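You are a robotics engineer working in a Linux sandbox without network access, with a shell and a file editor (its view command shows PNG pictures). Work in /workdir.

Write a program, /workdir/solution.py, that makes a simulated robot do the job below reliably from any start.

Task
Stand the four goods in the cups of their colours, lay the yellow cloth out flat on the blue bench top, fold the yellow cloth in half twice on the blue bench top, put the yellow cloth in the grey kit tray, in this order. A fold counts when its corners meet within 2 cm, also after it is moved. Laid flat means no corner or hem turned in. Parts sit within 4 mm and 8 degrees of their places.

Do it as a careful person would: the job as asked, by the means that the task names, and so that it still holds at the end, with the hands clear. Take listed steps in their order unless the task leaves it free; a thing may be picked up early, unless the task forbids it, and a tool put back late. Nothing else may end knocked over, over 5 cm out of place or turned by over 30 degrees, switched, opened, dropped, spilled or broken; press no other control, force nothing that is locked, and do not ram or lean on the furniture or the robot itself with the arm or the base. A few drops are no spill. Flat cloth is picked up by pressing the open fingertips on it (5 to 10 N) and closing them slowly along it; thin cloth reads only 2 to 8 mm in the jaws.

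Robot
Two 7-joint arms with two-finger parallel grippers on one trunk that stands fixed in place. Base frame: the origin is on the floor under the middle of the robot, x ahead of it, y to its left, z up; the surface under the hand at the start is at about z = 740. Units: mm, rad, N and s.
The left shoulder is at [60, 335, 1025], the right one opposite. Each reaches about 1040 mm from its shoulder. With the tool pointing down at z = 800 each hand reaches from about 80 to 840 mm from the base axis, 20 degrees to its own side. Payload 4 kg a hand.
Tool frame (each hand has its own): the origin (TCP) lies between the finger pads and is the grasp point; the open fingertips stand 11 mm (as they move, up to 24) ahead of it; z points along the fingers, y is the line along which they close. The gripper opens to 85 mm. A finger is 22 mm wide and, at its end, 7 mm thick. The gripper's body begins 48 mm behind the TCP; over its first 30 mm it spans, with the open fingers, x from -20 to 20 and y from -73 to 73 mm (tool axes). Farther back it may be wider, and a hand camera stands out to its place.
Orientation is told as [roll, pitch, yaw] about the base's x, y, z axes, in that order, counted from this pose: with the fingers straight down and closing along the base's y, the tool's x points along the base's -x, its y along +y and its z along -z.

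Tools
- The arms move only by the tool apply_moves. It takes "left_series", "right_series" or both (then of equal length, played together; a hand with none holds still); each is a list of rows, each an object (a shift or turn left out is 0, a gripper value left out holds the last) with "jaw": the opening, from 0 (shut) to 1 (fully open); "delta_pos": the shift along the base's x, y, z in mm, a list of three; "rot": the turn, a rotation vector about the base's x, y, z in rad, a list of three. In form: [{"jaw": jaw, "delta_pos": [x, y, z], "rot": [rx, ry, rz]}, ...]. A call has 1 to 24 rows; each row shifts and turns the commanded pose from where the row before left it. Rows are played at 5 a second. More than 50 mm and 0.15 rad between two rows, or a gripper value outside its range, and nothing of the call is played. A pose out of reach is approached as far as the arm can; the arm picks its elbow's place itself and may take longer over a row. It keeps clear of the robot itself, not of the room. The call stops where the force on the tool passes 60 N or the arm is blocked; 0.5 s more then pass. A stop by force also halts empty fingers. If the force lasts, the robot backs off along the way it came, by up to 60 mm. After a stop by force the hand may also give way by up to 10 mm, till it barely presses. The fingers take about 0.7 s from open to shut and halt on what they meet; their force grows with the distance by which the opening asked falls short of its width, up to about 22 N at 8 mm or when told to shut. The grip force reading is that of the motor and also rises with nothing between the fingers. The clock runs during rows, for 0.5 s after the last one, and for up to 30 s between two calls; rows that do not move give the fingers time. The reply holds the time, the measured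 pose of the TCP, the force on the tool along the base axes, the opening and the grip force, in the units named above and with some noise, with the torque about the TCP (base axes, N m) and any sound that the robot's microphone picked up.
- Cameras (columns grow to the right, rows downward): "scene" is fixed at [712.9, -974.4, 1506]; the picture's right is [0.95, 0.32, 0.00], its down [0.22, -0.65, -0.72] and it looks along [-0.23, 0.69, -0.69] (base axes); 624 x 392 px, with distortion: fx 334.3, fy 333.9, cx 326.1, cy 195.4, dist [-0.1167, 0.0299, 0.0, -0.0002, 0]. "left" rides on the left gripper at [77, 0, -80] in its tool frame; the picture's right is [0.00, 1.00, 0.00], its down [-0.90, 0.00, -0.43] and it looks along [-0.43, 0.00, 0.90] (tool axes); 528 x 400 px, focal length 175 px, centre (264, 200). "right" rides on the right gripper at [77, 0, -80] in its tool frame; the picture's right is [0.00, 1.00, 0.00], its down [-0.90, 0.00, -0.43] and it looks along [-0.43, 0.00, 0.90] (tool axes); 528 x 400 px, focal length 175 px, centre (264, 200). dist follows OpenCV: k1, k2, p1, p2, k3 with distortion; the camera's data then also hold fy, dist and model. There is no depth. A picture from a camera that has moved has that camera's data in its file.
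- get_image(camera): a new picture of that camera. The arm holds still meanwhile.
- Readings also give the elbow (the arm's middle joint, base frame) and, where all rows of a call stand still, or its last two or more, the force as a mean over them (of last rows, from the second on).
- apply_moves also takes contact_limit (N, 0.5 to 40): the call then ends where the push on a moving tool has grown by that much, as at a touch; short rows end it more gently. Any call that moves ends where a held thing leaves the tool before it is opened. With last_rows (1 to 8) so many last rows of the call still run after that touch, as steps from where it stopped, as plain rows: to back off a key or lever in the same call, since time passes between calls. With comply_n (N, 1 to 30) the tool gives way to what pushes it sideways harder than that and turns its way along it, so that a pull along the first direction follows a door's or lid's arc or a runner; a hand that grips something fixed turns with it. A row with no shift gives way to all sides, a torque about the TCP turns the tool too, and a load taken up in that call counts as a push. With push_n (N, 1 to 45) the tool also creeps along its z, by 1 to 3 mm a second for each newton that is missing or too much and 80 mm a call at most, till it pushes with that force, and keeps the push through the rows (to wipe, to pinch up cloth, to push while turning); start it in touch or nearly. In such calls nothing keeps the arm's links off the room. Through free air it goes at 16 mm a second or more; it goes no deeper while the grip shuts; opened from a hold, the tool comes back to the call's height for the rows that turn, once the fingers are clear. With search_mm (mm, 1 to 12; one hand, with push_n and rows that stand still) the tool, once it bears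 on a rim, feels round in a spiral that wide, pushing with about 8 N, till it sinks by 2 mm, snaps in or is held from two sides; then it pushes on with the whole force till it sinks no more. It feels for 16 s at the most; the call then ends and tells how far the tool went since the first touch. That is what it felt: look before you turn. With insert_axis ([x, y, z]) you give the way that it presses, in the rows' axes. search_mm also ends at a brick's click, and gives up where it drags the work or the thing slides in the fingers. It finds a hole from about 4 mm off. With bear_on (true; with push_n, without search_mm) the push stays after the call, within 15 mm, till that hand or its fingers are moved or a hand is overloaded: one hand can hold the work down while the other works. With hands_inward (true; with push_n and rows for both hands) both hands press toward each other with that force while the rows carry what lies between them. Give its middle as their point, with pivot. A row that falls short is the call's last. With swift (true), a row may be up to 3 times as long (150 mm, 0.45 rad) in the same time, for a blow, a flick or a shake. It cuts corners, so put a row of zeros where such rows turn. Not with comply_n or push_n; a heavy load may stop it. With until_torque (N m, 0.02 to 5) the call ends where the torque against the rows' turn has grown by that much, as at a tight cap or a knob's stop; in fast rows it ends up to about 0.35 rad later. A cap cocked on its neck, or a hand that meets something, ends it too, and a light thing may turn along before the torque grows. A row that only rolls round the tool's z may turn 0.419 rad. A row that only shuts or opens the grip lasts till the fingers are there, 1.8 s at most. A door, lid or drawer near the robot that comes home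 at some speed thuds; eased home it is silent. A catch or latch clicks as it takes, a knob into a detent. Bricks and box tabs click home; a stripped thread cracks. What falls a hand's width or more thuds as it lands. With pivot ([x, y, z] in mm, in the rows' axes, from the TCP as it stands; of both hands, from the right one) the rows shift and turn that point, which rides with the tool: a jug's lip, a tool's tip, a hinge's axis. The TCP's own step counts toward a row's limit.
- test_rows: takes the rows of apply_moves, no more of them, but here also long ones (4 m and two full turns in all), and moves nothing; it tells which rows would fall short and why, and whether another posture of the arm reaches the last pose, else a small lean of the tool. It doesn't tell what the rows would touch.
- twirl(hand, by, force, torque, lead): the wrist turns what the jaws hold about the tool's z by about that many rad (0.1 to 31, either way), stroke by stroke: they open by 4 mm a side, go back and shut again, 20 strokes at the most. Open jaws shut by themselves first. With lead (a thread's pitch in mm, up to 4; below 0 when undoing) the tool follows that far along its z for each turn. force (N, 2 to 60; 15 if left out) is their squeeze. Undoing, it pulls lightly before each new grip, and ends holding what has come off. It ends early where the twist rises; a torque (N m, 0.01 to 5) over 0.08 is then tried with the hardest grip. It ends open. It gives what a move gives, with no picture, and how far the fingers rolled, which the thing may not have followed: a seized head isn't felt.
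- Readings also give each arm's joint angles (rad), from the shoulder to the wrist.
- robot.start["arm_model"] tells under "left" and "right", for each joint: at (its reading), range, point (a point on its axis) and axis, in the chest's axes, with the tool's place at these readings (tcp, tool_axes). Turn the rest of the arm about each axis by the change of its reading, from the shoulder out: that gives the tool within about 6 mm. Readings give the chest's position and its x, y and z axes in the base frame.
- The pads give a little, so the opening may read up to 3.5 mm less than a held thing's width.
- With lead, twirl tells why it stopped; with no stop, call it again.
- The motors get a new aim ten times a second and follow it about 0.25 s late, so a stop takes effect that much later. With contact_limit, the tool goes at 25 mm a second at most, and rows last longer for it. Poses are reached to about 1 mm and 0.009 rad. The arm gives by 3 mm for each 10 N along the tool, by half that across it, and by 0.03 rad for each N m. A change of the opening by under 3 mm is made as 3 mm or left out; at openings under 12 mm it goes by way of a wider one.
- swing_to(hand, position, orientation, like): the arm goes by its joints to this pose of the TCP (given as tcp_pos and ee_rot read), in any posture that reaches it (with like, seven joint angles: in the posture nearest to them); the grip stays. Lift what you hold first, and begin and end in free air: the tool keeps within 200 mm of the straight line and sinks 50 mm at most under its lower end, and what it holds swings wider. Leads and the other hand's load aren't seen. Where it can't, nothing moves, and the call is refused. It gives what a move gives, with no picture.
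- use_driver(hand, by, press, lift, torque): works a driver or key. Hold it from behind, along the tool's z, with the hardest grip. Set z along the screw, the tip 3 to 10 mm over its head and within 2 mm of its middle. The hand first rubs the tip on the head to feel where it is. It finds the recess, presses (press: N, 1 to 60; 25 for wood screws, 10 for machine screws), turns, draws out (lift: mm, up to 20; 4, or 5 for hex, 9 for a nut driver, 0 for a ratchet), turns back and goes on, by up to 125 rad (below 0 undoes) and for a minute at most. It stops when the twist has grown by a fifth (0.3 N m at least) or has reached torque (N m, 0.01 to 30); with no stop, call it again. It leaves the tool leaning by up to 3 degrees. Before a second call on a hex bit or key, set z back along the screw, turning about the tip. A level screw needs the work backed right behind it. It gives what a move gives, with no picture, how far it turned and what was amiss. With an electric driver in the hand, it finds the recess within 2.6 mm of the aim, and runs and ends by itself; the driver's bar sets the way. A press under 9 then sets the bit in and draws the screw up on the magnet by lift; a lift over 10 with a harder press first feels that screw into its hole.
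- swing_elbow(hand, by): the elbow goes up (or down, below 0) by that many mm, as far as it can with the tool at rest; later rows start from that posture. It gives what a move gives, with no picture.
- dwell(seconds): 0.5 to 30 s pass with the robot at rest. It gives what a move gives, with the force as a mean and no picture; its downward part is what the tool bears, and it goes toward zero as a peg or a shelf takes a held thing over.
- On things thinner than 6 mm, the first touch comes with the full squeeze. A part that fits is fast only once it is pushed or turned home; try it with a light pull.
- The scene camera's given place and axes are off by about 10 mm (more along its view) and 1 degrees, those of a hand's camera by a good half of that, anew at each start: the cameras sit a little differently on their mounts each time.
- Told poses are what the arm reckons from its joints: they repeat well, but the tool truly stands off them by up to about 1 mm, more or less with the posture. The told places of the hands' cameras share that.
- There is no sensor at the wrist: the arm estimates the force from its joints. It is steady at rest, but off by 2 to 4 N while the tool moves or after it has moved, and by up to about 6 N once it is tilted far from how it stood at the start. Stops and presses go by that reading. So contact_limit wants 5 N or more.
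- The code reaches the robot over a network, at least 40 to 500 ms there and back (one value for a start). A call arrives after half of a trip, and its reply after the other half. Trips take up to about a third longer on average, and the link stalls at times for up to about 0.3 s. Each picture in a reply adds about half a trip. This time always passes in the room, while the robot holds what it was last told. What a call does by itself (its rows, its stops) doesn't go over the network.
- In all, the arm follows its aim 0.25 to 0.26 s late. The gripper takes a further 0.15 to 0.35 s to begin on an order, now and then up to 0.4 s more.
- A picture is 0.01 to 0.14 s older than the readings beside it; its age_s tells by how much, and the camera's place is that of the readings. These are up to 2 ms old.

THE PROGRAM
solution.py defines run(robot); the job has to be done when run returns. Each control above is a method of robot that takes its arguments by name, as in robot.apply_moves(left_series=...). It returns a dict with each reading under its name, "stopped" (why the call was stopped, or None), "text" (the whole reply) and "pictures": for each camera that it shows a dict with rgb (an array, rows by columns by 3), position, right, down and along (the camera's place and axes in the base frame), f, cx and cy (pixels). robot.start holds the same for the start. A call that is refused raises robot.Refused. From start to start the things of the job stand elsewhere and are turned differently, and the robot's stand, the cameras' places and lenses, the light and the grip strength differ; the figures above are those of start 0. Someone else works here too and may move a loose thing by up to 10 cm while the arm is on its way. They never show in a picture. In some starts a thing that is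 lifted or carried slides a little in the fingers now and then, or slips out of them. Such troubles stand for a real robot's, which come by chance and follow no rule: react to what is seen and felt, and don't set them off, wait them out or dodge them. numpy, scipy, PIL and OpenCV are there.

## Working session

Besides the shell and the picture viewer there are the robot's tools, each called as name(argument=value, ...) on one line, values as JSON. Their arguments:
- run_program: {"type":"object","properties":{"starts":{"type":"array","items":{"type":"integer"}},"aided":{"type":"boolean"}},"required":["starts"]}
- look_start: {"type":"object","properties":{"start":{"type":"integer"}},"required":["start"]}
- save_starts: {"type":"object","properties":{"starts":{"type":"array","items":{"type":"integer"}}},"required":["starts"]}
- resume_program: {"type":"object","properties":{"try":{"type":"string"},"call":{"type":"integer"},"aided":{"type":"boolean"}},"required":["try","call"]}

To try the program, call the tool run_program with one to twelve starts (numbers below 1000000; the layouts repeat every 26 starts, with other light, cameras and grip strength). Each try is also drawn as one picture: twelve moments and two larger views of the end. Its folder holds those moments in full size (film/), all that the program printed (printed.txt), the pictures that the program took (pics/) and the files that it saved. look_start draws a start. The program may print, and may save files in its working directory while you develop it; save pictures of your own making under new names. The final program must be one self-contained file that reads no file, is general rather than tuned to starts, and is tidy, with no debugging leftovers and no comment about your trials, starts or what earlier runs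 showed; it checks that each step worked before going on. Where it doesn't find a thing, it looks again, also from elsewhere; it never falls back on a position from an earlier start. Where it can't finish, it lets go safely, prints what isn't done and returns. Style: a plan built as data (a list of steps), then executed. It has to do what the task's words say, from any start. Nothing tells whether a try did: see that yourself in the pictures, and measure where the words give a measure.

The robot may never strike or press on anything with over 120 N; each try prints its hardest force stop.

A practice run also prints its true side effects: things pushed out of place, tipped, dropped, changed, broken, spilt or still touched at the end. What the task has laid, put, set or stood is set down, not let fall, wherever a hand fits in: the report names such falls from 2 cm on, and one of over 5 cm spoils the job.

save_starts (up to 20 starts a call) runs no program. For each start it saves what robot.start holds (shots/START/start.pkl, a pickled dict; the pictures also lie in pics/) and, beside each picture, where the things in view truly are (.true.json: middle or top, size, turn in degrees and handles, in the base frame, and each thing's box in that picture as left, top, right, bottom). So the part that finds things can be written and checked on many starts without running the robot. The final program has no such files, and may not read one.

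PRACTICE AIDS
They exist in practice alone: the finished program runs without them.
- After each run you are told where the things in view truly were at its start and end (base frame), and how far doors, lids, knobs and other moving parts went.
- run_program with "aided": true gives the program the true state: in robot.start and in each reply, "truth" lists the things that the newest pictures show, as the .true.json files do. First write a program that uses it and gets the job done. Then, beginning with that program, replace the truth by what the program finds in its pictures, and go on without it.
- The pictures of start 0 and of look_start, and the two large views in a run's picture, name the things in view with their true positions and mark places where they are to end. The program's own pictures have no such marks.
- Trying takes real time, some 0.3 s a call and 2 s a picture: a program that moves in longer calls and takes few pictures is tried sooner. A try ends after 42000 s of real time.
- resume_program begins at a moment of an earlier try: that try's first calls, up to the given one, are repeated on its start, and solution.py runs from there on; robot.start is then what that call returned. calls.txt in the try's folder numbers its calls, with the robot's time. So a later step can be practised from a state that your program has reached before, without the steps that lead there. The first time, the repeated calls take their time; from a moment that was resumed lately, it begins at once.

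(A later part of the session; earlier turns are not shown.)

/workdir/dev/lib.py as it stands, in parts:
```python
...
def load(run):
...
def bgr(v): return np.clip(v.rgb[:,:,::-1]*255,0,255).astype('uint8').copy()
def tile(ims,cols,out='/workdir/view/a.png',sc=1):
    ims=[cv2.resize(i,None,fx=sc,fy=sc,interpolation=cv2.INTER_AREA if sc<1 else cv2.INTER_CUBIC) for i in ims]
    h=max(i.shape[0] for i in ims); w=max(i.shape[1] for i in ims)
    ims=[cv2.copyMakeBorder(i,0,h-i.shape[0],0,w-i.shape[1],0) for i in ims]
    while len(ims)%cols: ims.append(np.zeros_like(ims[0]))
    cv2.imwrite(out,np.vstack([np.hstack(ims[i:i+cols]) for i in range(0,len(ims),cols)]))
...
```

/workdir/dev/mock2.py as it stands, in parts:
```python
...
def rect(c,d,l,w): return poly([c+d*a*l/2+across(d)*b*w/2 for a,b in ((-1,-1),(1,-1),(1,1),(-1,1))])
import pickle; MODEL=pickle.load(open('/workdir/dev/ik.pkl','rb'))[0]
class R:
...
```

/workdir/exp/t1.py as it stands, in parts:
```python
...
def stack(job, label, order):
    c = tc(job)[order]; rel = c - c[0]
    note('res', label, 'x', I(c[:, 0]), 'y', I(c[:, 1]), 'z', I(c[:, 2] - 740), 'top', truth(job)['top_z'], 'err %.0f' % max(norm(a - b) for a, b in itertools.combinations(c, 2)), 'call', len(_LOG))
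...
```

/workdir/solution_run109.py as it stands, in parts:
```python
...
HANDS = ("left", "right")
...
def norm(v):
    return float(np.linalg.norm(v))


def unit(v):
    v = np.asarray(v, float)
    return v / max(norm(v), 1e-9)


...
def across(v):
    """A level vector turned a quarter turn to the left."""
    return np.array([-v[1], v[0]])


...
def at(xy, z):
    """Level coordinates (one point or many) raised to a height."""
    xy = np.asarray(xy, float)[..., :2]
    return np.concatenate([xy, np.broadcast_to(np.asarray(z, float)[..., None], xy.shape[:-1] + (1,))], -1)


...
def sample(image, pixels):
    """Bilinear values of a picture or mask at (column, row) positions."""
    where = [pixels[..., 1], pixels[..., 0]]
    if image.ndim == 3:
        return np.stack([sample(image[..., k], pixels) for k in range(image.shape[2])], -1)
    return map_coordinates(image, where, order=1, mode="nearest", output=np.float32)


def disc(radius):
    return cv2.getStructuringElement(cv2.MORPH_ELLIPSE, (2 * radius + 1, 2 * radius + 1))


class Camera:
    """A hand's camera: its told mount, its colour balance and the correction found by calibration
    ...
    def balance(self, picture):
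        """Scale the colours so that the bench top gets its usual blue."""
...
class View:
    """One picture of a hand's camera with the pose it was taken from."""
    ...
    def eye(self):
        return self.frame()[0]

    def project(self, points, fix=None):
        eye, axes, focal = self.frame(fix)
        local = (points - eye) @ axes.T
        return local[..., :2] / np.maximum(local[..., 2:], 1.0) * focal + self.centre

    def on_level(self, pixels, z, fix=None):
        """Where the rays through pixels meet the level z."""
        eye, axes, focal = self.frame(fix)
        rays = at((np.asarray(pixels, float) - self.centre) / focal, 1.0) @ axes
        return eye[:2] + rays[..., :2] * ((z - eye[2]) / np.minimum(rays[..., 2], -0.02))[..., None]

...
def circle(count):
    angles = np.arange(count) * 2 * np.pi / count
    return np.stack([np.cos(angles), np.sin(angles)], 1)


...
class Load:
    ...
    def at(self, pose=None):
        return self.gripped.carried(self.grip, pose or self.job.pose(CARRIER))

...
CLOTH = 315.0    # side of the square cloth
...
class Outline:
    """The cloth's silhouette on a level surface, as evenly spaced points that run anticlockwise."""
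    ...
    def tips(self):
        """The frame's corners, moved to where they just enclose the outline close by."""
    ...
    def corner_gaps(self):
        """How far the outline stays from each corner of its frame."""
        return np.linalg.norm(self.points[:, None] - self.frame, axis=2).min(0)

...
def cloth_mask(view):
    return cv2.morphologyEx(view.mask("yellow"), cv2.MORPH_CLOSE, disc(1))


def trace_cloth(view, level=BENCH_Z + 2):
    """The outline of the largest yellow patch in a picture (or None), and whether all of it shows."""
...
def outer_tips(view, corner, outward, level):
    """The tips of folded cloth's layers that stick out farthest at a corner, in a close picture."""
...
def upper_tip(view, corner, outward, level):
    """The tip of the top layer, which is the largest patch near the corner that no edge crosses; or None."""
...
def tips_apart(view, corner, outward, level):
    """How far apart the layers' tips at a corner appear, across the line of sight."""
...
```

```bash
cd /workdir && cat > dev/plain.py <<'EOF'
# views of an unaided run, from its pics (no calibration)
import json
from lib import *
def plain(run):
    fs=sorted(glob.glob(f'/workdir/runs/{run}/pics/*.png'),key=lambda f:int(os.path.basename(f).split('_')[0])); cams={}; V=[]
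    for f in fs:
        i,h=os.path.basename(f)[:-4].split('_')
        if h not in HANDS or not os.path.exists(f[:-3]+'json'): continue
        p=json.load(open(f[:-3]+'json')); p['rgb']=cv2.imread(f)[...,::-1].copy(); p['position']=np.array(p['position'])
        if h not in cams: cams[h]=Camera(p,p['position'])
        if len(V)<12: cams[h].balance(p)
        v=View(h,cams[h],p,p['position']); v.i=int(i); v.p=p; V.append(v)
    return V
def mk(p):
    c=Camera.__new__(Camera); vars(c).update(p[1]); return View(p[0],c,p[2],p[3])
EOF
cat > dev/nearset2.py <<'EOF'
import sys; sys.path.insert(0,'/workdir/dev'); from plain import *
f='/workdir/dev/near2.pkl'; S=pickle.load(open(f,'rb')) if os.path.exists(f) else {}
pack=lambda v:(v.hand,vars(v.camera),v.p,v.tcp)
for n in sys.argv[1:]:
  for d in sorted(glob.glob('/workdir/runs/%s_*'%n)):
    V=plain(os.path.basename(d)); k=1
    while k<len(V)-2:
        if all(v.told_axes[2,2]>-0.75 and v.eye[2]<900 and v.hand==V[k].hand for v in V[k:k+3]) and V[k+2].i-V[k].i<=5 and k>30:
            S[(os.path.basename(d),'tray' if V[k-1].hand=='right' and V[k].eye[1]<-150 else 'bench',V[k].i)]=dict(top=pack(V[k-1]),views=[pack(v) for v in V[k:k+3]],truth=None); k+=3
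        else: k+=1
pickle.dump(S,open(f,'wb')); print(len(S),[(k[0][-3:],k[1][0]) for k in S])
EOF
python3 dev/nearset2.py 109
cat > dev/t_h.py <<'EOF'
import sys,re; sys.path.insert(0,'/workdir/dev'); from plain import *
S=pickle.load(open('/workdir/dev/near2.pkl','rb')); ims=[]
for key,s in S.items():
    if sys.argv[1:] and not re.search(sys.argv[1],'%s %s'%key[:2]): continue
    floor=740 if key[1]=='bench' else 744; z0=floor+5; tv=mk(s['top']); o=trace_cloth(tv,z0)[0]; vs=[mk(p) for p in s['views']]
    corner=o.tips[np.linalg.norm(o.tips-vs[1].eye[:2],axis=1).argmin()]; out=unit(corner-o.middle)
    gaps=[tips_apart(v,corner,out,z0) for v in vs]; v=vs[1]; Z=300
    g=np.linspace(115,-115,Z); G=np.stack(np.meshgrid(g,g,indexing='ij'),-1)@np.array([out,across(out)])+o.middle
    im=cv2.remap(bgr(tv),tv.project(at(G,z0)).astype('float32'),None,cv2.INTER_CUBIC); cv2.putText(im,'%s %s %d'%(key[0][-3:],key[1],key[2]),(4,14),0,0.5,(255,255,255),1); ims.append(im)
    u=upper_tip(v,corner,out,z0); tips=outer_tips(v,corner,out,z0)+[corner if u is None else u]
    h=75; m=np.clip(v.project(at(corner-12*out,z0)).astype(int),h,v.size-h); z=Z/2/h; im=np.clip(bgr(v)*1.2,0,255).astype(np.uint8)
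    im=cv2.resize(im[m[1]-h:m[1]+h,m[0]-h:m[0]+h],(Z,Z),interpolation=cv2.INTER_CUBIC)
    for j,q in enumerate(v.project(at(tips,z0))): cv2.circle(im,tuple(int(x) for x in (q-m+h+0.5)*z),5,(0,0,255) if j==len(tips)-1 else (0,255,0),1)
    cv2.putText(im,' '.join('%.0f'%g for g in gaps),(4,14),0,0.5,(255,255,255),1); ims.append(im)
tile(ims,6)
EOF
python3 dev/t_h.py bench
```

```text
43 [('193', 't'), ('193', 'b'), ('193', 'b'), ('193', 't'), ('194', 'b'), ('194', 't'), ('195', 'b'), ('195', 'b'), ('195', 't'), ('196', 'b'), ('196', 't'), ('196', 'b'), ('196', 't'), ('197', 't'), ('197', 'b'), ('197', 'b'), ('197', 't'), ('198', 't'), ('198', 'b'), ('198', 't'), ('199', 'b'), ('199', 't'), ('199', 'b'), ('199', 't'), ('200', 'b'), ('200', 't'), ('200', 'b'), ('200', 't'), ('201', 'b'), ('201', 't'), ('201', 'b'), ('201', 't'), ('202', 'b'), ('202', 't'), ('202', 'b'), ('202', 't'), ('202', 'b'), ('202', 't'), ('203', 't'), ('203', 'b'), ('203', 't'), ('204', 'b'), ('204', 't')]Traceback (most recent call last):
  File "/workdir/dev/t_h.py", line 6, in <module>
    corner=o.tips[np.linalg.norm(o.tips-vs[1].eye[:2],axis=1).argmin()]; out=unit(corner-o.middle)
           ^^^^^^
AttributeError: 'NoneType' object has no attribute 'tips'
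```

View /workdir/view/a.png

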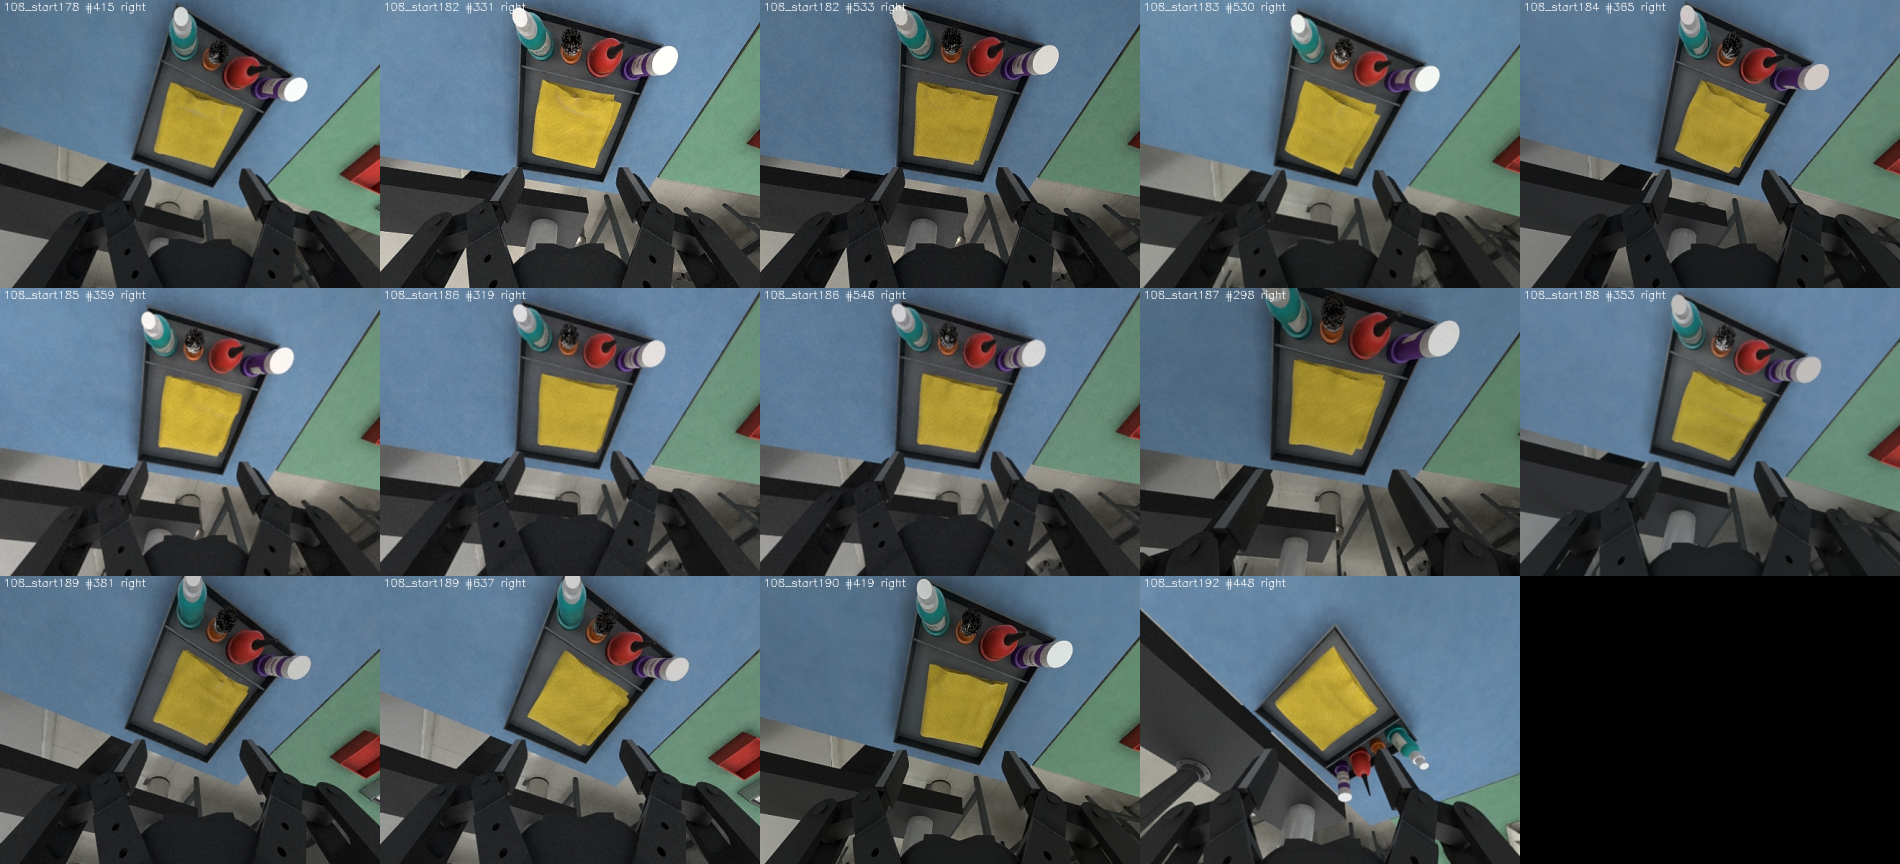

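```bash
cd /workdir && rm dev/near2.pkl && sed -i 's/ and k>30:/ and V[k].i>200 and V[k].mask("yellow").sum()>3000:/' dev/nearset2.py && python3 dev/nearset2.py 109 && python3 dev/t_h.py bench
```

```text
35 [('193', 'b'), ('193', 'b'), ('193', 't'), ('194', 'b'), ('194', 't'), ('195', 'b'), ('195', 'b'), ('195', 't'), ('196', 'b'), ('196', 't'), ('197', 'b'), ('197', 'b'), ('197', 't'), ('198', 'b'), ('198', 't'), ('199', 'b'), ('199', 't'), ('199', 'b'), ('199', 't'), ('200', 'b'), ('200', 't'), ('201', 'b'), ('201', 't'), ('201', 'b'), ('201', 't'), ('202', 'b'), ('202', 't'), ('202', 'b'), ('202', 't'), ('202', 'b'), ('202', 't'), ('203', 'b'), ('203', 't'), ('204', 'b'), ('204', 't')]
```

View /workdir/view/a.png

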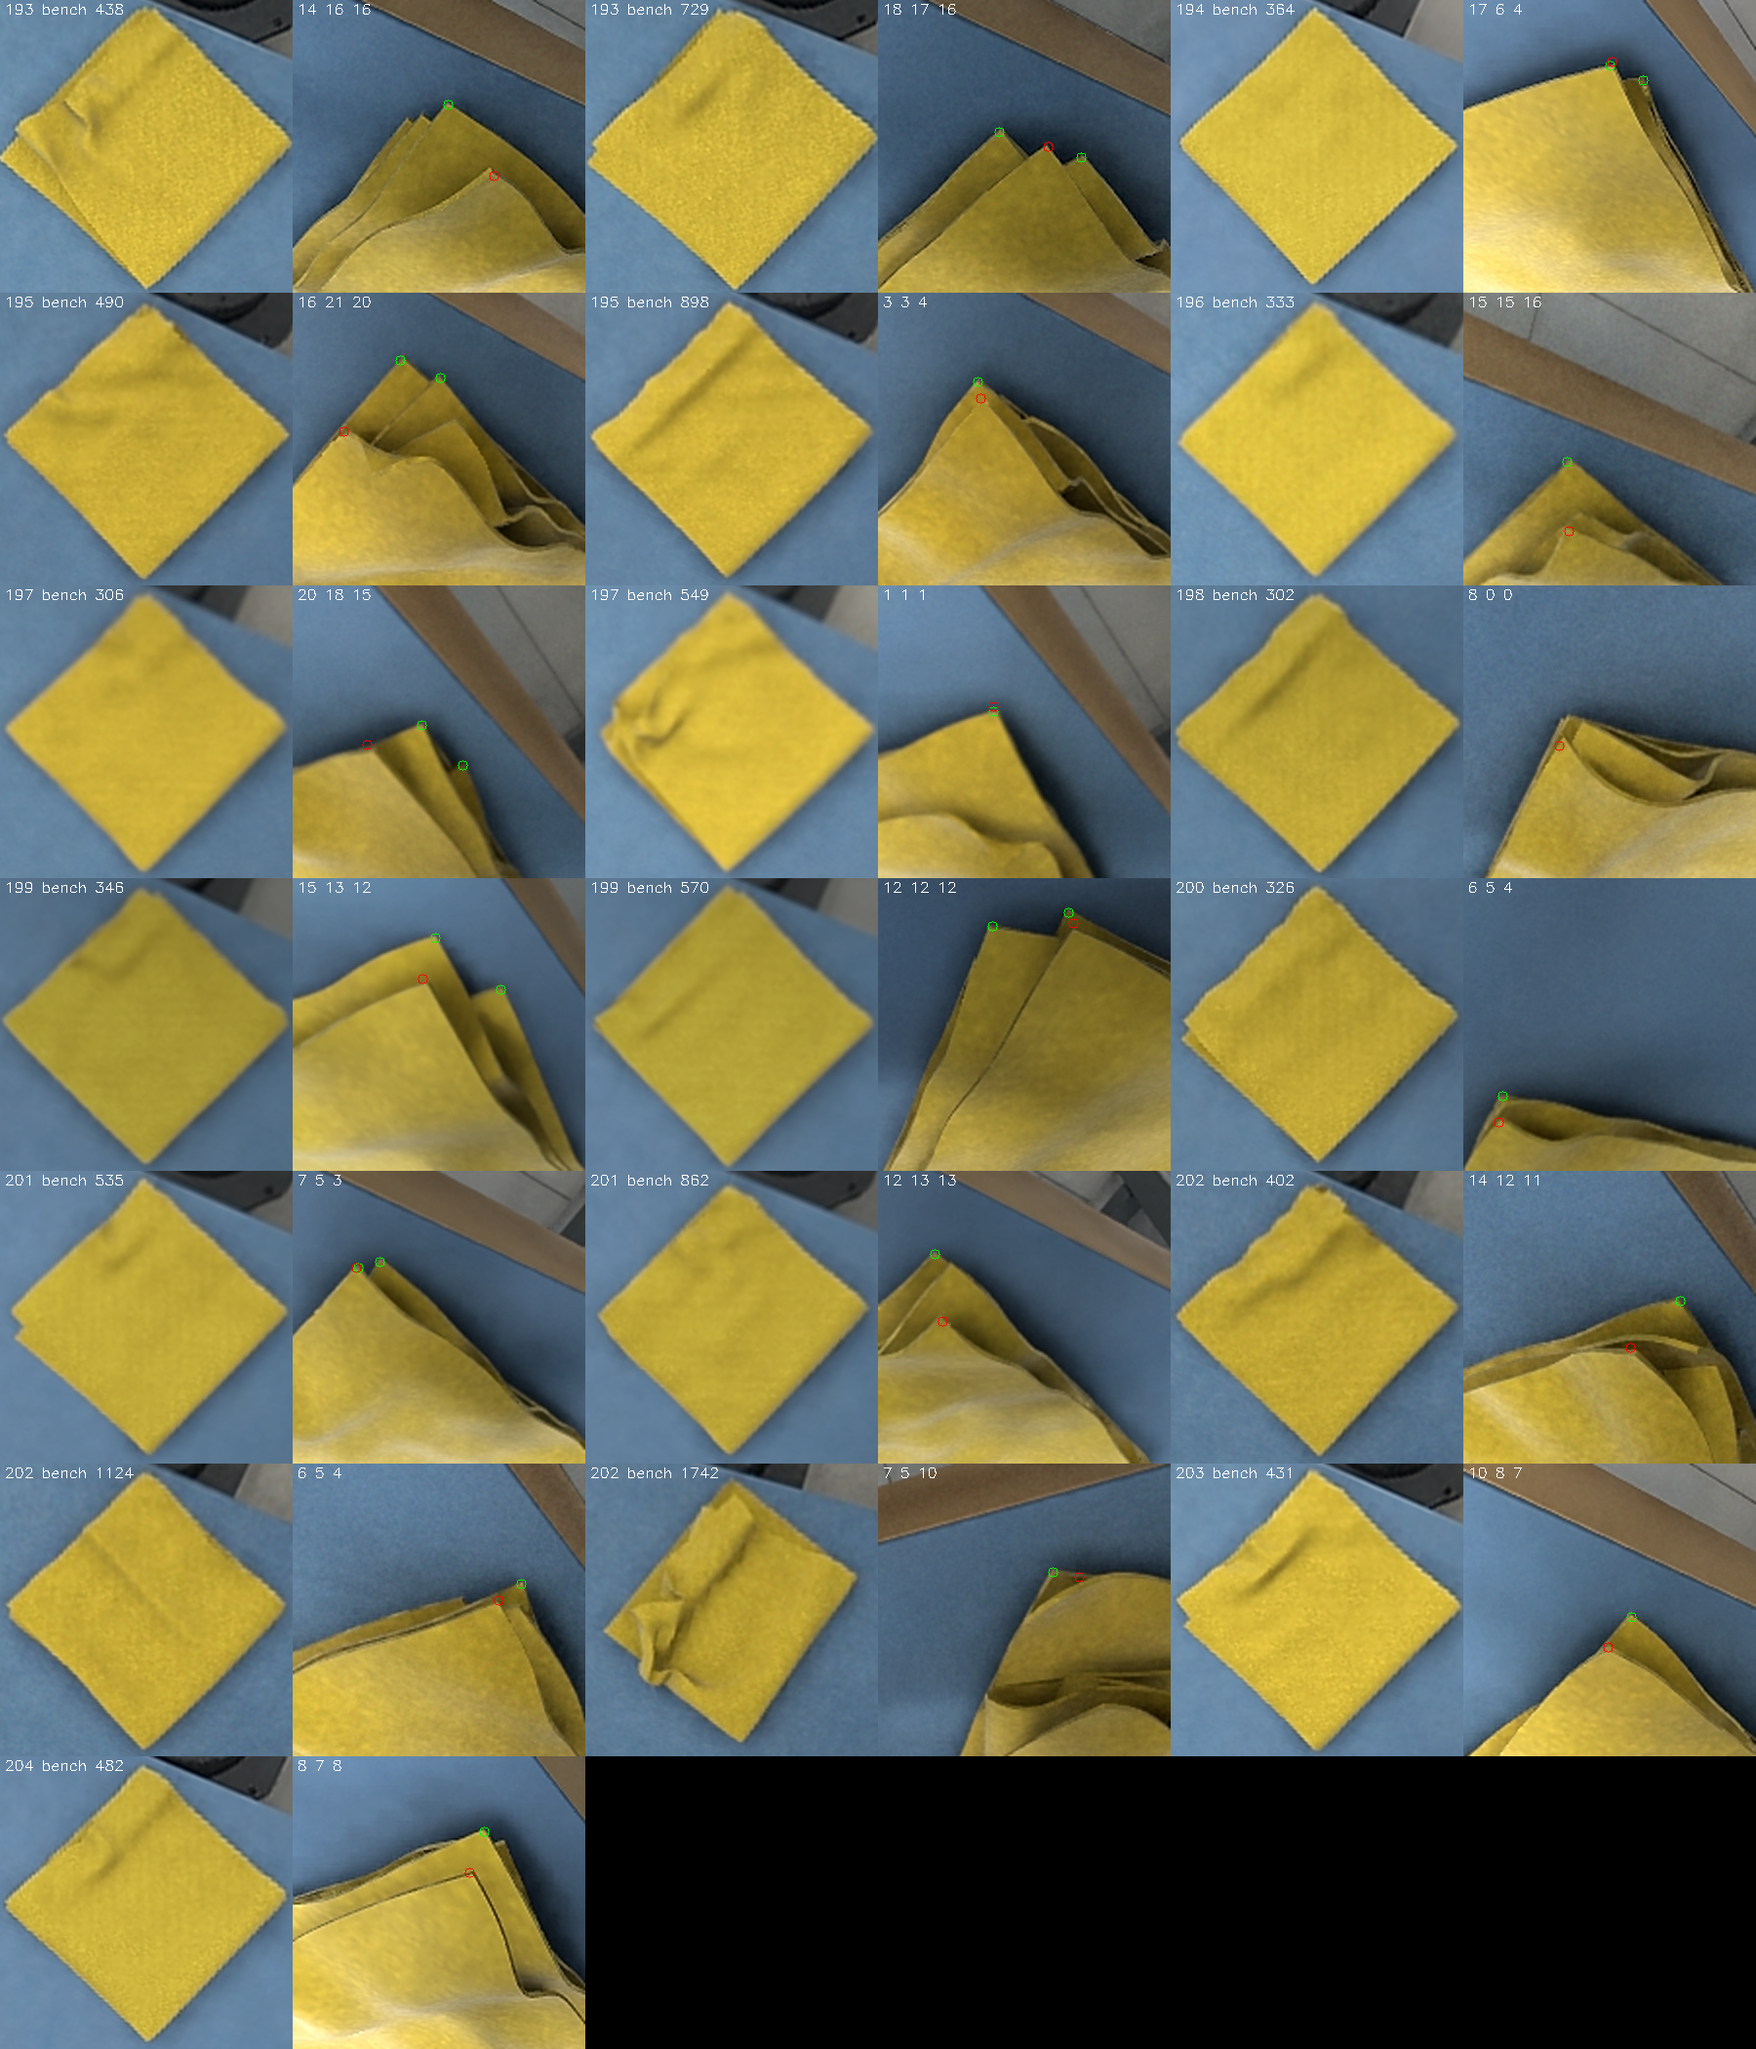

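```bash
cd /workdir && python3 dev/t_h.py tray
```

```text
(no output)
```

View /workdir/view/a.png

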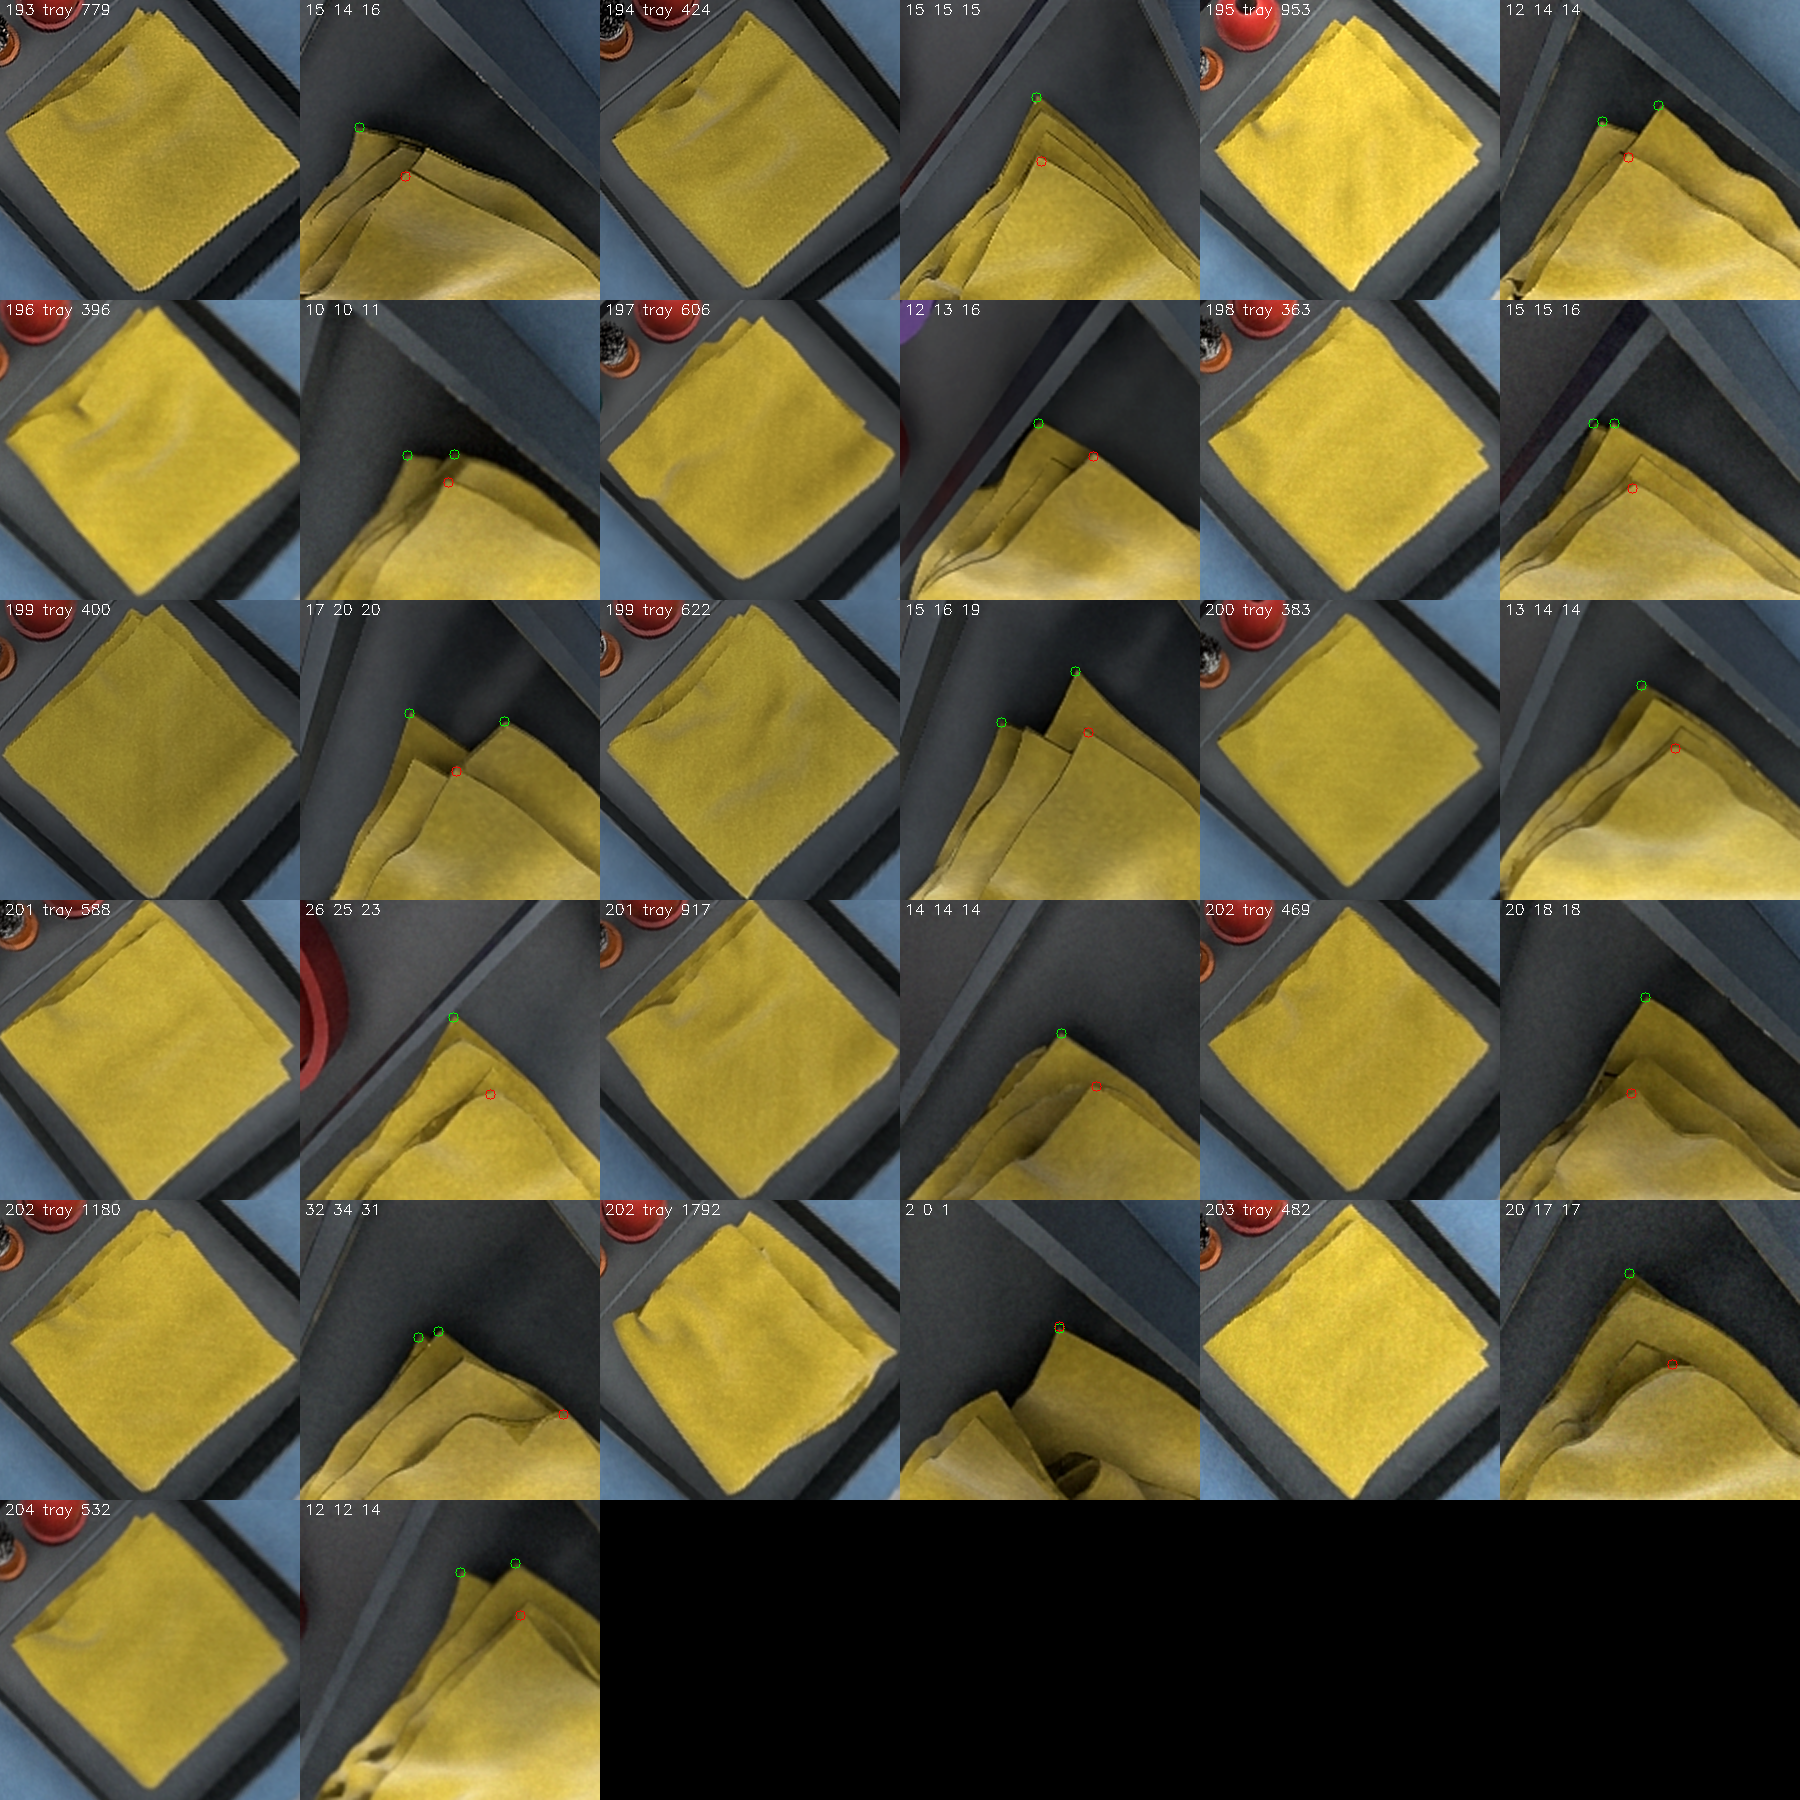

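```bash
cd /workdir && cat > dev/t_i.py <<'EOF'
import sys,re; sys.path.insert(0,'/workdir/dev'); from plain import *
S=pickle.load(open('/workdir/dev/near.pkl','rb')); S.update(pickle.load(open('/workdir/dev/near2.pkl','rb')))
TR={779:15,424:15.3,953:18.7,396:13,606:42,363:14.4,622:19.1,383:14.7,917:13,1792:49.5,482:19.3,532:16.6}
def sets():
  for key,s in S.items():
    floor=740 if key[1]=='bench' else 744; z0=floor+5; tv=mk(s['top']); o=trace_cloth(tv,z0 if key[1]=='tray' else 742)[0]; vs=[mk(p) for p in s['views']]; C=s['truth']
    corner=o.tips[np.linalg.norm(o.tips-(vs[1].eye[:2] if C is None else C.mean(0)[:2]),axis=1).argmin()]; out=unit(corner-o.middle)
    e=np.linalg.norm(C[:,None]-C,axis=2).max() if C is not None else (TR.get(key[2],-1) if key[1]=='tray' else {549:40,1742:40}.get(key[2],-1))
    yield '%s%s%d'%(key[0][-3:],key[1][0],key[2]),e,tv,o,vs,corner,out,z0,C
def rumple(v,o,z0):
    g=np.arange(-130,130,2.0); G=np.stack(np.meshgrid(g,g),-1)+o.middle
    shade=np.log(sample(v.rgb[...,:2].sum(2),v.project(at(G,z0)))+0.02)
    m=np.zeros(shade.shape,np.uint8); cv2.fillPoly(m,[np.round((o.points-o.middle+130)/2).astype(np.int32)],1); m=cv2.erode(m,disc(4))
    shade=cv2.GaussianBlur(shade,(0,0),1.0); mf=m.astype(np.float32)
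    bg=cv2.GaussianBlur(shade*mf,(0,0),10)/(cv2.GaussianBlur(mf,(0,0),10)+1e-6)
    d=(bg-shade)[m>0]
    return d.max(),4*(d>0.15).sum(),4*(d>0.22).sum()
if __name__=='__main__':
  rows=[]
  for n,e,tv,o,vs,corner,out,z0,C in sets():
    sides=np.sort(np.linalg.norm(np.roll(o.tips,-1,0)-o.tips,axis=1))-CLOTH/2
    rows.append((n[3],rumple(tv,o,z0)[0],'%-9s e%3.0f g%3.0f  dark %.2f %4d %4d  rag %2.0f gap %2.0f ex %3.0f %3.0f sp %.3f'%(n,e,np.median([tips_apart(v,corner,out,z0) for v in vs]),*rumple(tv,o,z0),o.raggedness,o.corner_gaps.max(),sides[0],sides[-1],o.spread)))
  for r in sorted(rows): print(r[2])
EOF
python3 dev/t_i.py
```

```text
194b364   e -1 g  6  dark 0.05    0    0  rag  2 gap  3 ex  -2   2 sp 0.246
181b269   e 10 g  0  dark 0.05    0    0  rag  7 gap 11 ex   2   7 sp 0.259
177b283   e 13 g  0  dark 0.05    0    0  rag  6 gap  9 ex  -0   8 sp 0.257
189b328   e 12 g  6  dark 0.06    0    0  rag  6 gap 10 ex   2   8 sp 0.260
173b284   e 11 g  8  dark 0.06    0    0  rag  7 gap 11 ex   2   9 sp 0.259
172b270   e  8 g  6  dark 0.06    0    0  rag  3 gap  5 ex   2   6 sp 0.256
146b431   e 12 g  4  dark 0.06    0    0  rag  6 gap  9 ex   1   7 sp 0.257
188b299   e 10 g  6  dark 0.07    0    0  rag  4 gap  7 ex   0   6 sp 0.257
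144b289   e 14 g  9  dark 0.07    0    0  rag  6 gap  8 ex   1   9 sp 0.258
187b243   e 11 g  3  dark 0.08    0    0  rag  6 gap  8 ex   3   7 sp 0.260
136b392   e  9 g  7  dark 0.08    0    0  rag  3 gap  4 ex   0   7 sp 0.253
170b468   e 15 g 14  dark 0.08    0    0  rag  6 gap  8 ex   1   6 sp 0.255
182b476   e  9 g  6  dark 0.08    0    0  rag  8 gap 11 ex   3  10 sp 0.262
153b282   e 12 g 11  dark 0.08    0    0  rag  7 gap  9 ex   3   8 sp 0.257
192b390   e 15 g  6  dark 0.08    0    0  rag  9 gap 12 ex   2   7 sp 0.257
186b261   e 11 g  3  dark 0.09    0    0  rag  5 gap  8 ex  -5   8 sp 0.256
175b479   e 17 g 10  dark 0.09    0    0  rag  5 gap  8 ex   4   7 sp 0.260
200b326   e -1 g  5  dark 0.09    0    0  rag  8 gap 11 ex  -4   7 sp 0.250
150b451   e  7 g  5  dark 0.09    0    0  rag  4 gap  6 ex  -1   7 sp 0.254
201b862   e -1 g 13  dark 0.10    0    0  rag  4 gap  6 ex  -8   5 sp 0.239
180b429   e 21 g  6  dark 0.10    0    0  rag 10 gap 14 ex   3  13 sp 0.263
202b1124  e -1 g  5  dark 0.10    0    0  rag  3 gap  4 ex  -0   5 sp 0.252
190b364   e 18 g 11  dark 0.10    0    0  rag  4 gap  5 ex   3   6 sp 0.259
187b527   e 12 g  7  dark 0.10    0    0  rag  9 gap 13 ex  -1   8 sp 0.258
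197b306   e -1 g 18  dark 0.11    0    0  rag  3 gap  4 ex  -1   7 sp 0.250
135b469   e 14 g 12  dark 0.11    0    0  rag  3 gap  5 ex  -0   4 sp 0.253
196b333   e -1 g 15  dark 0.11    0    0  rag  2 gap  4 ex  -3   3 sp 0.244
185b306   e 11 g  6  dark 0.11    0    0  rag  5 gap  6 ex  -0   6 sp 0.255
176b303   e 17 g 10  dark 0.11    0    0  rag 13 gap 17 ex  -1  17 sp 0.268
185b533   e 15 g  9  dark 0.11    0    0  rag 11 gap 16 ex   1   7 sp 0.258
178b353   e 14 g  7  dark 0.11    0    0  rag  3 gap  3 ex   0   6 sp 0.250
199b570   e -1 g 12  dark 0.11    0    0  rag  5 gap  7 ex  -0   6 sp 0.253
201b535   e -1 g  5  dark 0.12    0    0  rag 11 gap 14 ex  -2   7 sp 0.251
174b301   e 15 g 12  dark 0.13    0    0  rag  8 gap 12 ex  -6  10 sp 0.255
186b490   e 12 g  6  dark 0.13    0    0  rag  4 gap  6 ex   1   7 sp 0.254
195b490   e -1 g 20  dark 0.13    0    0  rag  3 gap  5 ex  -2   8 sp 0.254
199b346   e -1 g 13  dark 0.14    0    0  rag  5 gap  7 ex   3   6 sp 0.259
137b309   e 10 g  7  dark 0.14    0    0  rag  3 gap  4 ex  -0   5 sp 0.254
188b588   e 11 g  6  dark 0.15    0    0  rag  3 gap  4 ex   2   6 sp 0.257
183b473   e 21 g  8  dark 0.15    4    0  rag 17 gap 19 ex   4  13 sp 0.269
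193b729   e -1 g 17  dark 0.17   72    0  rag  6 gap 10 ex   4  18 sp 0.272
184b305   e 20 g 13  dark 0.17   24    0  rag 11 gap 13 ex  -0  15 sp 0.262
204b482   e -1 g  8  dark 0.18   68    0  rag  2 gap  3 ex  -2   4 sp 0.251
202b402   e -1 g 12  dark 0.20  264    0  rag  4 gap  5 ex  -5   5 sp 0.247
195b898   e -1 g  3  dark 0.20  452    0  rag  4 gap  6 ex  -2   8 sp 0.249
193b438   e -1 g 16  dark 0.21   80    0  rag  6 gap  9 ex   5  14 sp 0.273
182b275   e 16 g 15  dark 0.21  152    0  rag  7 gap  9 ex  -1  10 sp 0.257
198b302   e -1 g  0  dark 0.21  316    0  rag  4 gap  5 ex  -0   9 sp 0.259
184b526   e 25 g 18  dark 0.23  400   24  rag  4 gap  6 ex  -5  10 sp 0.252
189b583   e 19 g 10  dark 0.23  124    8  rag  5 gap  7 ex   1   6 sp 0.253
139b373   e 23 g 19  dark 0.23  164   16  rag  5 gap  8 ex   3   7 sp 0.257
191b446   e 24 g 21  dark 0.26  232   76  rag  6 gap  9 ex  -0   8 sp 0.256
197b549   e 40 g  1  dark 0.28  252   52  rag 10 gap 13 ex   2   5 sp 0.254
179b338   e 15 g 15  dark 0.28  708  220  rag  8 gap  4 ex  -4   7 sp 0.241
203b431   e -1 g  8  dark 0.32  412  176  rag  8 gap 10 ex   3   7 sp 0.259
202b1742  e 40 g  7  dark 0.45 1284  728  rag  7 gap  5 ex -29   5 sp 0.218
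144t332   e 25 g 23  dark 0.07    0    0  rag  5 gap  4 ex  -0  10 sp 0.255
180t465   e 24 g 19  dark 0.07    0    0  rag 13 gap 18 ex  -8  21 sp 0.257
174t344   e 12 g 10  dark 0.08    0    0  rag  7 gap  5 ex -13  11 sp 0.251
181t305   e 17 g 10  dark 0.08    0    0  rag  8 gap  5 ex -14  15 sp 0.249
177t321   e 13 g 10  dark 0.08    0    0  rag  4 gap  3 ex  -3   8 sp 0.252
150t489   e  8 g  8  dark 0.08    0    0  rag  3 gap  6 ex  -3   5 sp 0.248
153t319   e 16 g 15  dark 0.09    0    0  rag  3 gap  5 ex  -1   6 sp 0.250
179t376   e 22 g 17  dark 0.10    0    0  rag  8 gap 11 ex  -1  10 sp 0.256
137t350   e 21 g 22  dark 0.10    0    0  rag  8 gap 11 ex   0   8 sp 0.253
172t305   e 24 g 23  dark 0.10    0    0  rag 10 gap 12 ex  -3  10 sp 0.252
173t327   e 16 g 15  dark 0.11    0    0  rag  6 gap  8 ex  -0   7 sp 0.249
135t509   e 19 g 19  dark 0.12    0    0  rag  8 gap 11 ex  -2  17 sp 0.255
199t400   e -1 g 20  dark 0.12    0    0  rag 11 gap 13 ex   5  15 sp 0.273
185t362   e 16 g 15  dark 0.13    0    0  rag  7 gap  9 ex  -0   7 sp 0.257
175t527   e 31 g 21  dark 0.13    0    0  rag 11 gap 15 ex  -6  26 sp 0.259
192t451   e 14 g 14  dark 0.13    0    0  rag  5 gap  7 ex   1  11 sp 0.266
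170t509   e 37 g 39  dark 0.14    0    0  rag  8 gap 11 ex  -2  12 sp 0.255
136t428   e 14 g 15  dark 0.15    0    0  rag  7 gap  7 ex   1  11 sp 0.258
139t408   e 25 g 21  dark 0.16   56    0  rag  5 gap  3 ex   3   9 sp 0.257
189t384   e 16 g 17  dark 0.16   16    0  rag  9 gap 13 ex   0   9 sp 0.256
198t363   e 14 g 15  dark 0.20   44    0  rag  7 gap  9 ex  -2   9 sp 0.252
188t356   e 16 g 16  dark 0.20  100    0  rag  6 gap  8 ex   2  12 sp 0.264
202t1792  e 50 g  1  dark 0.23  160   20  rag 10 gap 10 ex -11  14 sp 0.261
200t383   e 15 g 14  dark 0.23   48    4  rag  6 gap  8 ex -11   1 sp 0.228
197t606   e 42 g 13  dark 0.23  108   28  rag 10 gap 14 ex -13   9 sp 0.248
176t345   e 45 g 11  dark 0.24  156   20  rag 17 gap 19 ex  -9  30 sp 0.274
202t1180  e -1 g 32  dark 0.26  156    4  rag  6 gap  9 ex  -4  10 sp 0.254
186t322   e 17 g 16  dark 0.27  128   64  rag  6 gap  8 ex   3  10 sp 0.262
199t622   e 19 g 16  dark 0.27  200  100  rag  5 gap  6 ex   2   8 sp 0.261
190t422   e 17 g 17  dark 0.29   40    4  rag  4 gap  4 ex  -0   7 sp 0.257
187t301   e 21 g 19  dark 0.31  200   48  rag 14 gap 18 ex   5  18 sp 0.266
203t482   e 19 g 17  dark 0.32  248  112  rag  9 gap 11 ex   2   8 sp 0.261
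196t396   e 13 g 10  dark 0.32  180   68  rag  4 gap  6 ex  -1  14 sp 0.269
204t532   e 17 g 12  dark 0.33  124   68  rag  5 gap  7 ex  -6   5 sp 0.245
186t551   e 18 g 15  dark 0.33  288   64  rag  8 gap 10 ex   1  12 sp 0.267
194t424   e 15 g 15  dark 0.35  400  160  rag  4 gap  6 ex  -7   2 sp 0.240
202t469   e -1 g 18  dark 0.35   56   32  rag  3 gap  6 ex  -3   4 sp 0.249
193t779   e 15 g 15  dark 0.36  376  252  rag  7 gap  9 ex  -3  17 sp 0.265
201t588   e -1 g 25  dark 0.37  316  116  rag 14 gap 17 ex   3  19 sp 0.283
182t334   e 23 g 21  dark 0.37  304  196  rag  9 gap 11 ex   3  20 sp 0.274
201t917   e 13 g 14  dark 0.38  388  188  rag  4 gap  6 ex  -2  13 sp 0.275
182t536   e 13 g 13  dark 0.39  220  112  rag  8 gap 10 ex   0   8 sp 0.259
195t953   e 19 g 14  dark 0.42  116   56  rag  7 gap  9 ex  -5  -1 sp 0.234
178t418   e 13 g 14  dark 0.53  280  208  rag  3 gap  4 ex   1   5 sp 0.253
```

```bash
cd /workdir && cat > dev/t_j.py <<'EOF'
import sys; sys.path.insert(0,'/workdir/dev'); from t_i import *
def stray(view,corner,outward,level,A=2.35,N=3.7):
    borders = cv2.findContours(cloth_mask(view), cv2.RETR_EXTERNAL, cv2.CHAIN_APPROX_NONE)[0]
    border = Outline(max(borders, key=cv2.contourArea)[:, 0].astype(float))
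    angles = border.angles(6.0); P=view.on_level(border.points,level); near=np.linalg.norm(P-corner,axis=1)<60
    idx=np.flatnonzero((angles == minimum_filter1d(angles, 5, mode="wrap")) & (angles < A) & near)
    if not near.any(): return []
    k0=np.flatnonzero(near)[np.argmax(P[near]@outward)]; n=len(P); res=[]
    for k in idx:
        d=(k-k0+n//2)%n-n//2; seg=(k0+np.arange(0,d+np.sign(d or 1),np.sign(d or 1)))%n
        res.append((norm(P[k]-P[k0]),angles[k],angles[seg].max()))
    return res
if __name__=='__main__':
  rows=[]
  for n,e,tv,o,vs,corner,out,z0,C in sets():
    r=[[x for x in stray(v,corner,out,z0,2.6) if x[0]>19] for v in vs]
    if sum(map(bool,r))>=1: rows.append((e,'%-9s e%3.0f g%3.0f '%(n,e,np.median([tips_apart(v,corner,out,z0) for v in vs]))+' | '.join(' '.join('%.0f/%.2f/%.2f'%x for x in q) for q in r)))
  for r in sorted(rows): print(r[1])
EOF
python3 dev/t_j.py
```

```text
193b729   e -1 g 17  |  | 20/2.12/4.36
199b570   e -1 g 12  |  | 65/2.05/4.04
199t400   e -1 g 20  |  | 20/2.09/4.28
204b482   e -1 g  8 25/2.57/4.00 |  | 
172b270   e  8 g  6 32/0.07/4.58 37/2.45/5.35 |  | 
185b533   e 15 g  9  |  | 50/2.57/4.17
174b301   e 15 g 12  | 33/0.44/5.53 | 
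185t362   e 16 g 15 20/2.57/3.35 36/1.83/4.45 | 37/2.00/4.66 | 37/1.61/5.02
176b303   e 17 g 10 25/2.48/4.70 30/2.20/4.70 | 32/2.30/4.53 | 
186t551   e 18 g 15 41/2.20/3.31 |  | 
199t622   e 19 g 16 20/1.81/4.40 |  | 19/1.78/4.54
187t301   e 21 g 19 32/0.44/3.26 |  | 
180b429   e 21 g  6  | 38/2.60/3.84 | 
179t376   e 22 g 17 19/2.07/4.12 |  | 
139b373   e 23 g 19 43/2.50/3.72 | 50/2.55/3.49 | 
182t334   e 23 g 21 22/1.79/4.58 | 23/1.95/4.29 | 23/1.83/4.21
180t465   e 24 g 19  | 52/0.14/4.96 | 20/2.02/4.31
172t305   e 24 g 23 22/1.86/4.42 | 23/2.09/4.18
144t332   e 25 g 23  | 25/2.06/4.16 | 
175t527   e 31 g 21 25/2.06/4.17 | 28/2.07/4.12 | 29/1.91/4.25
170t509   e 37 g 39  |  | 20/2.33/4.22 28/2.52/3.69
197t606   e 42 g 13 31/2.34/3.80 |  | 
176t345   e 45 g 11 29/0.12/4.23 |  | 
202t1792  e 50 g  1 25/2.02/5.08 | 23/2.01/4.70 | 23/2.04/4.36
```

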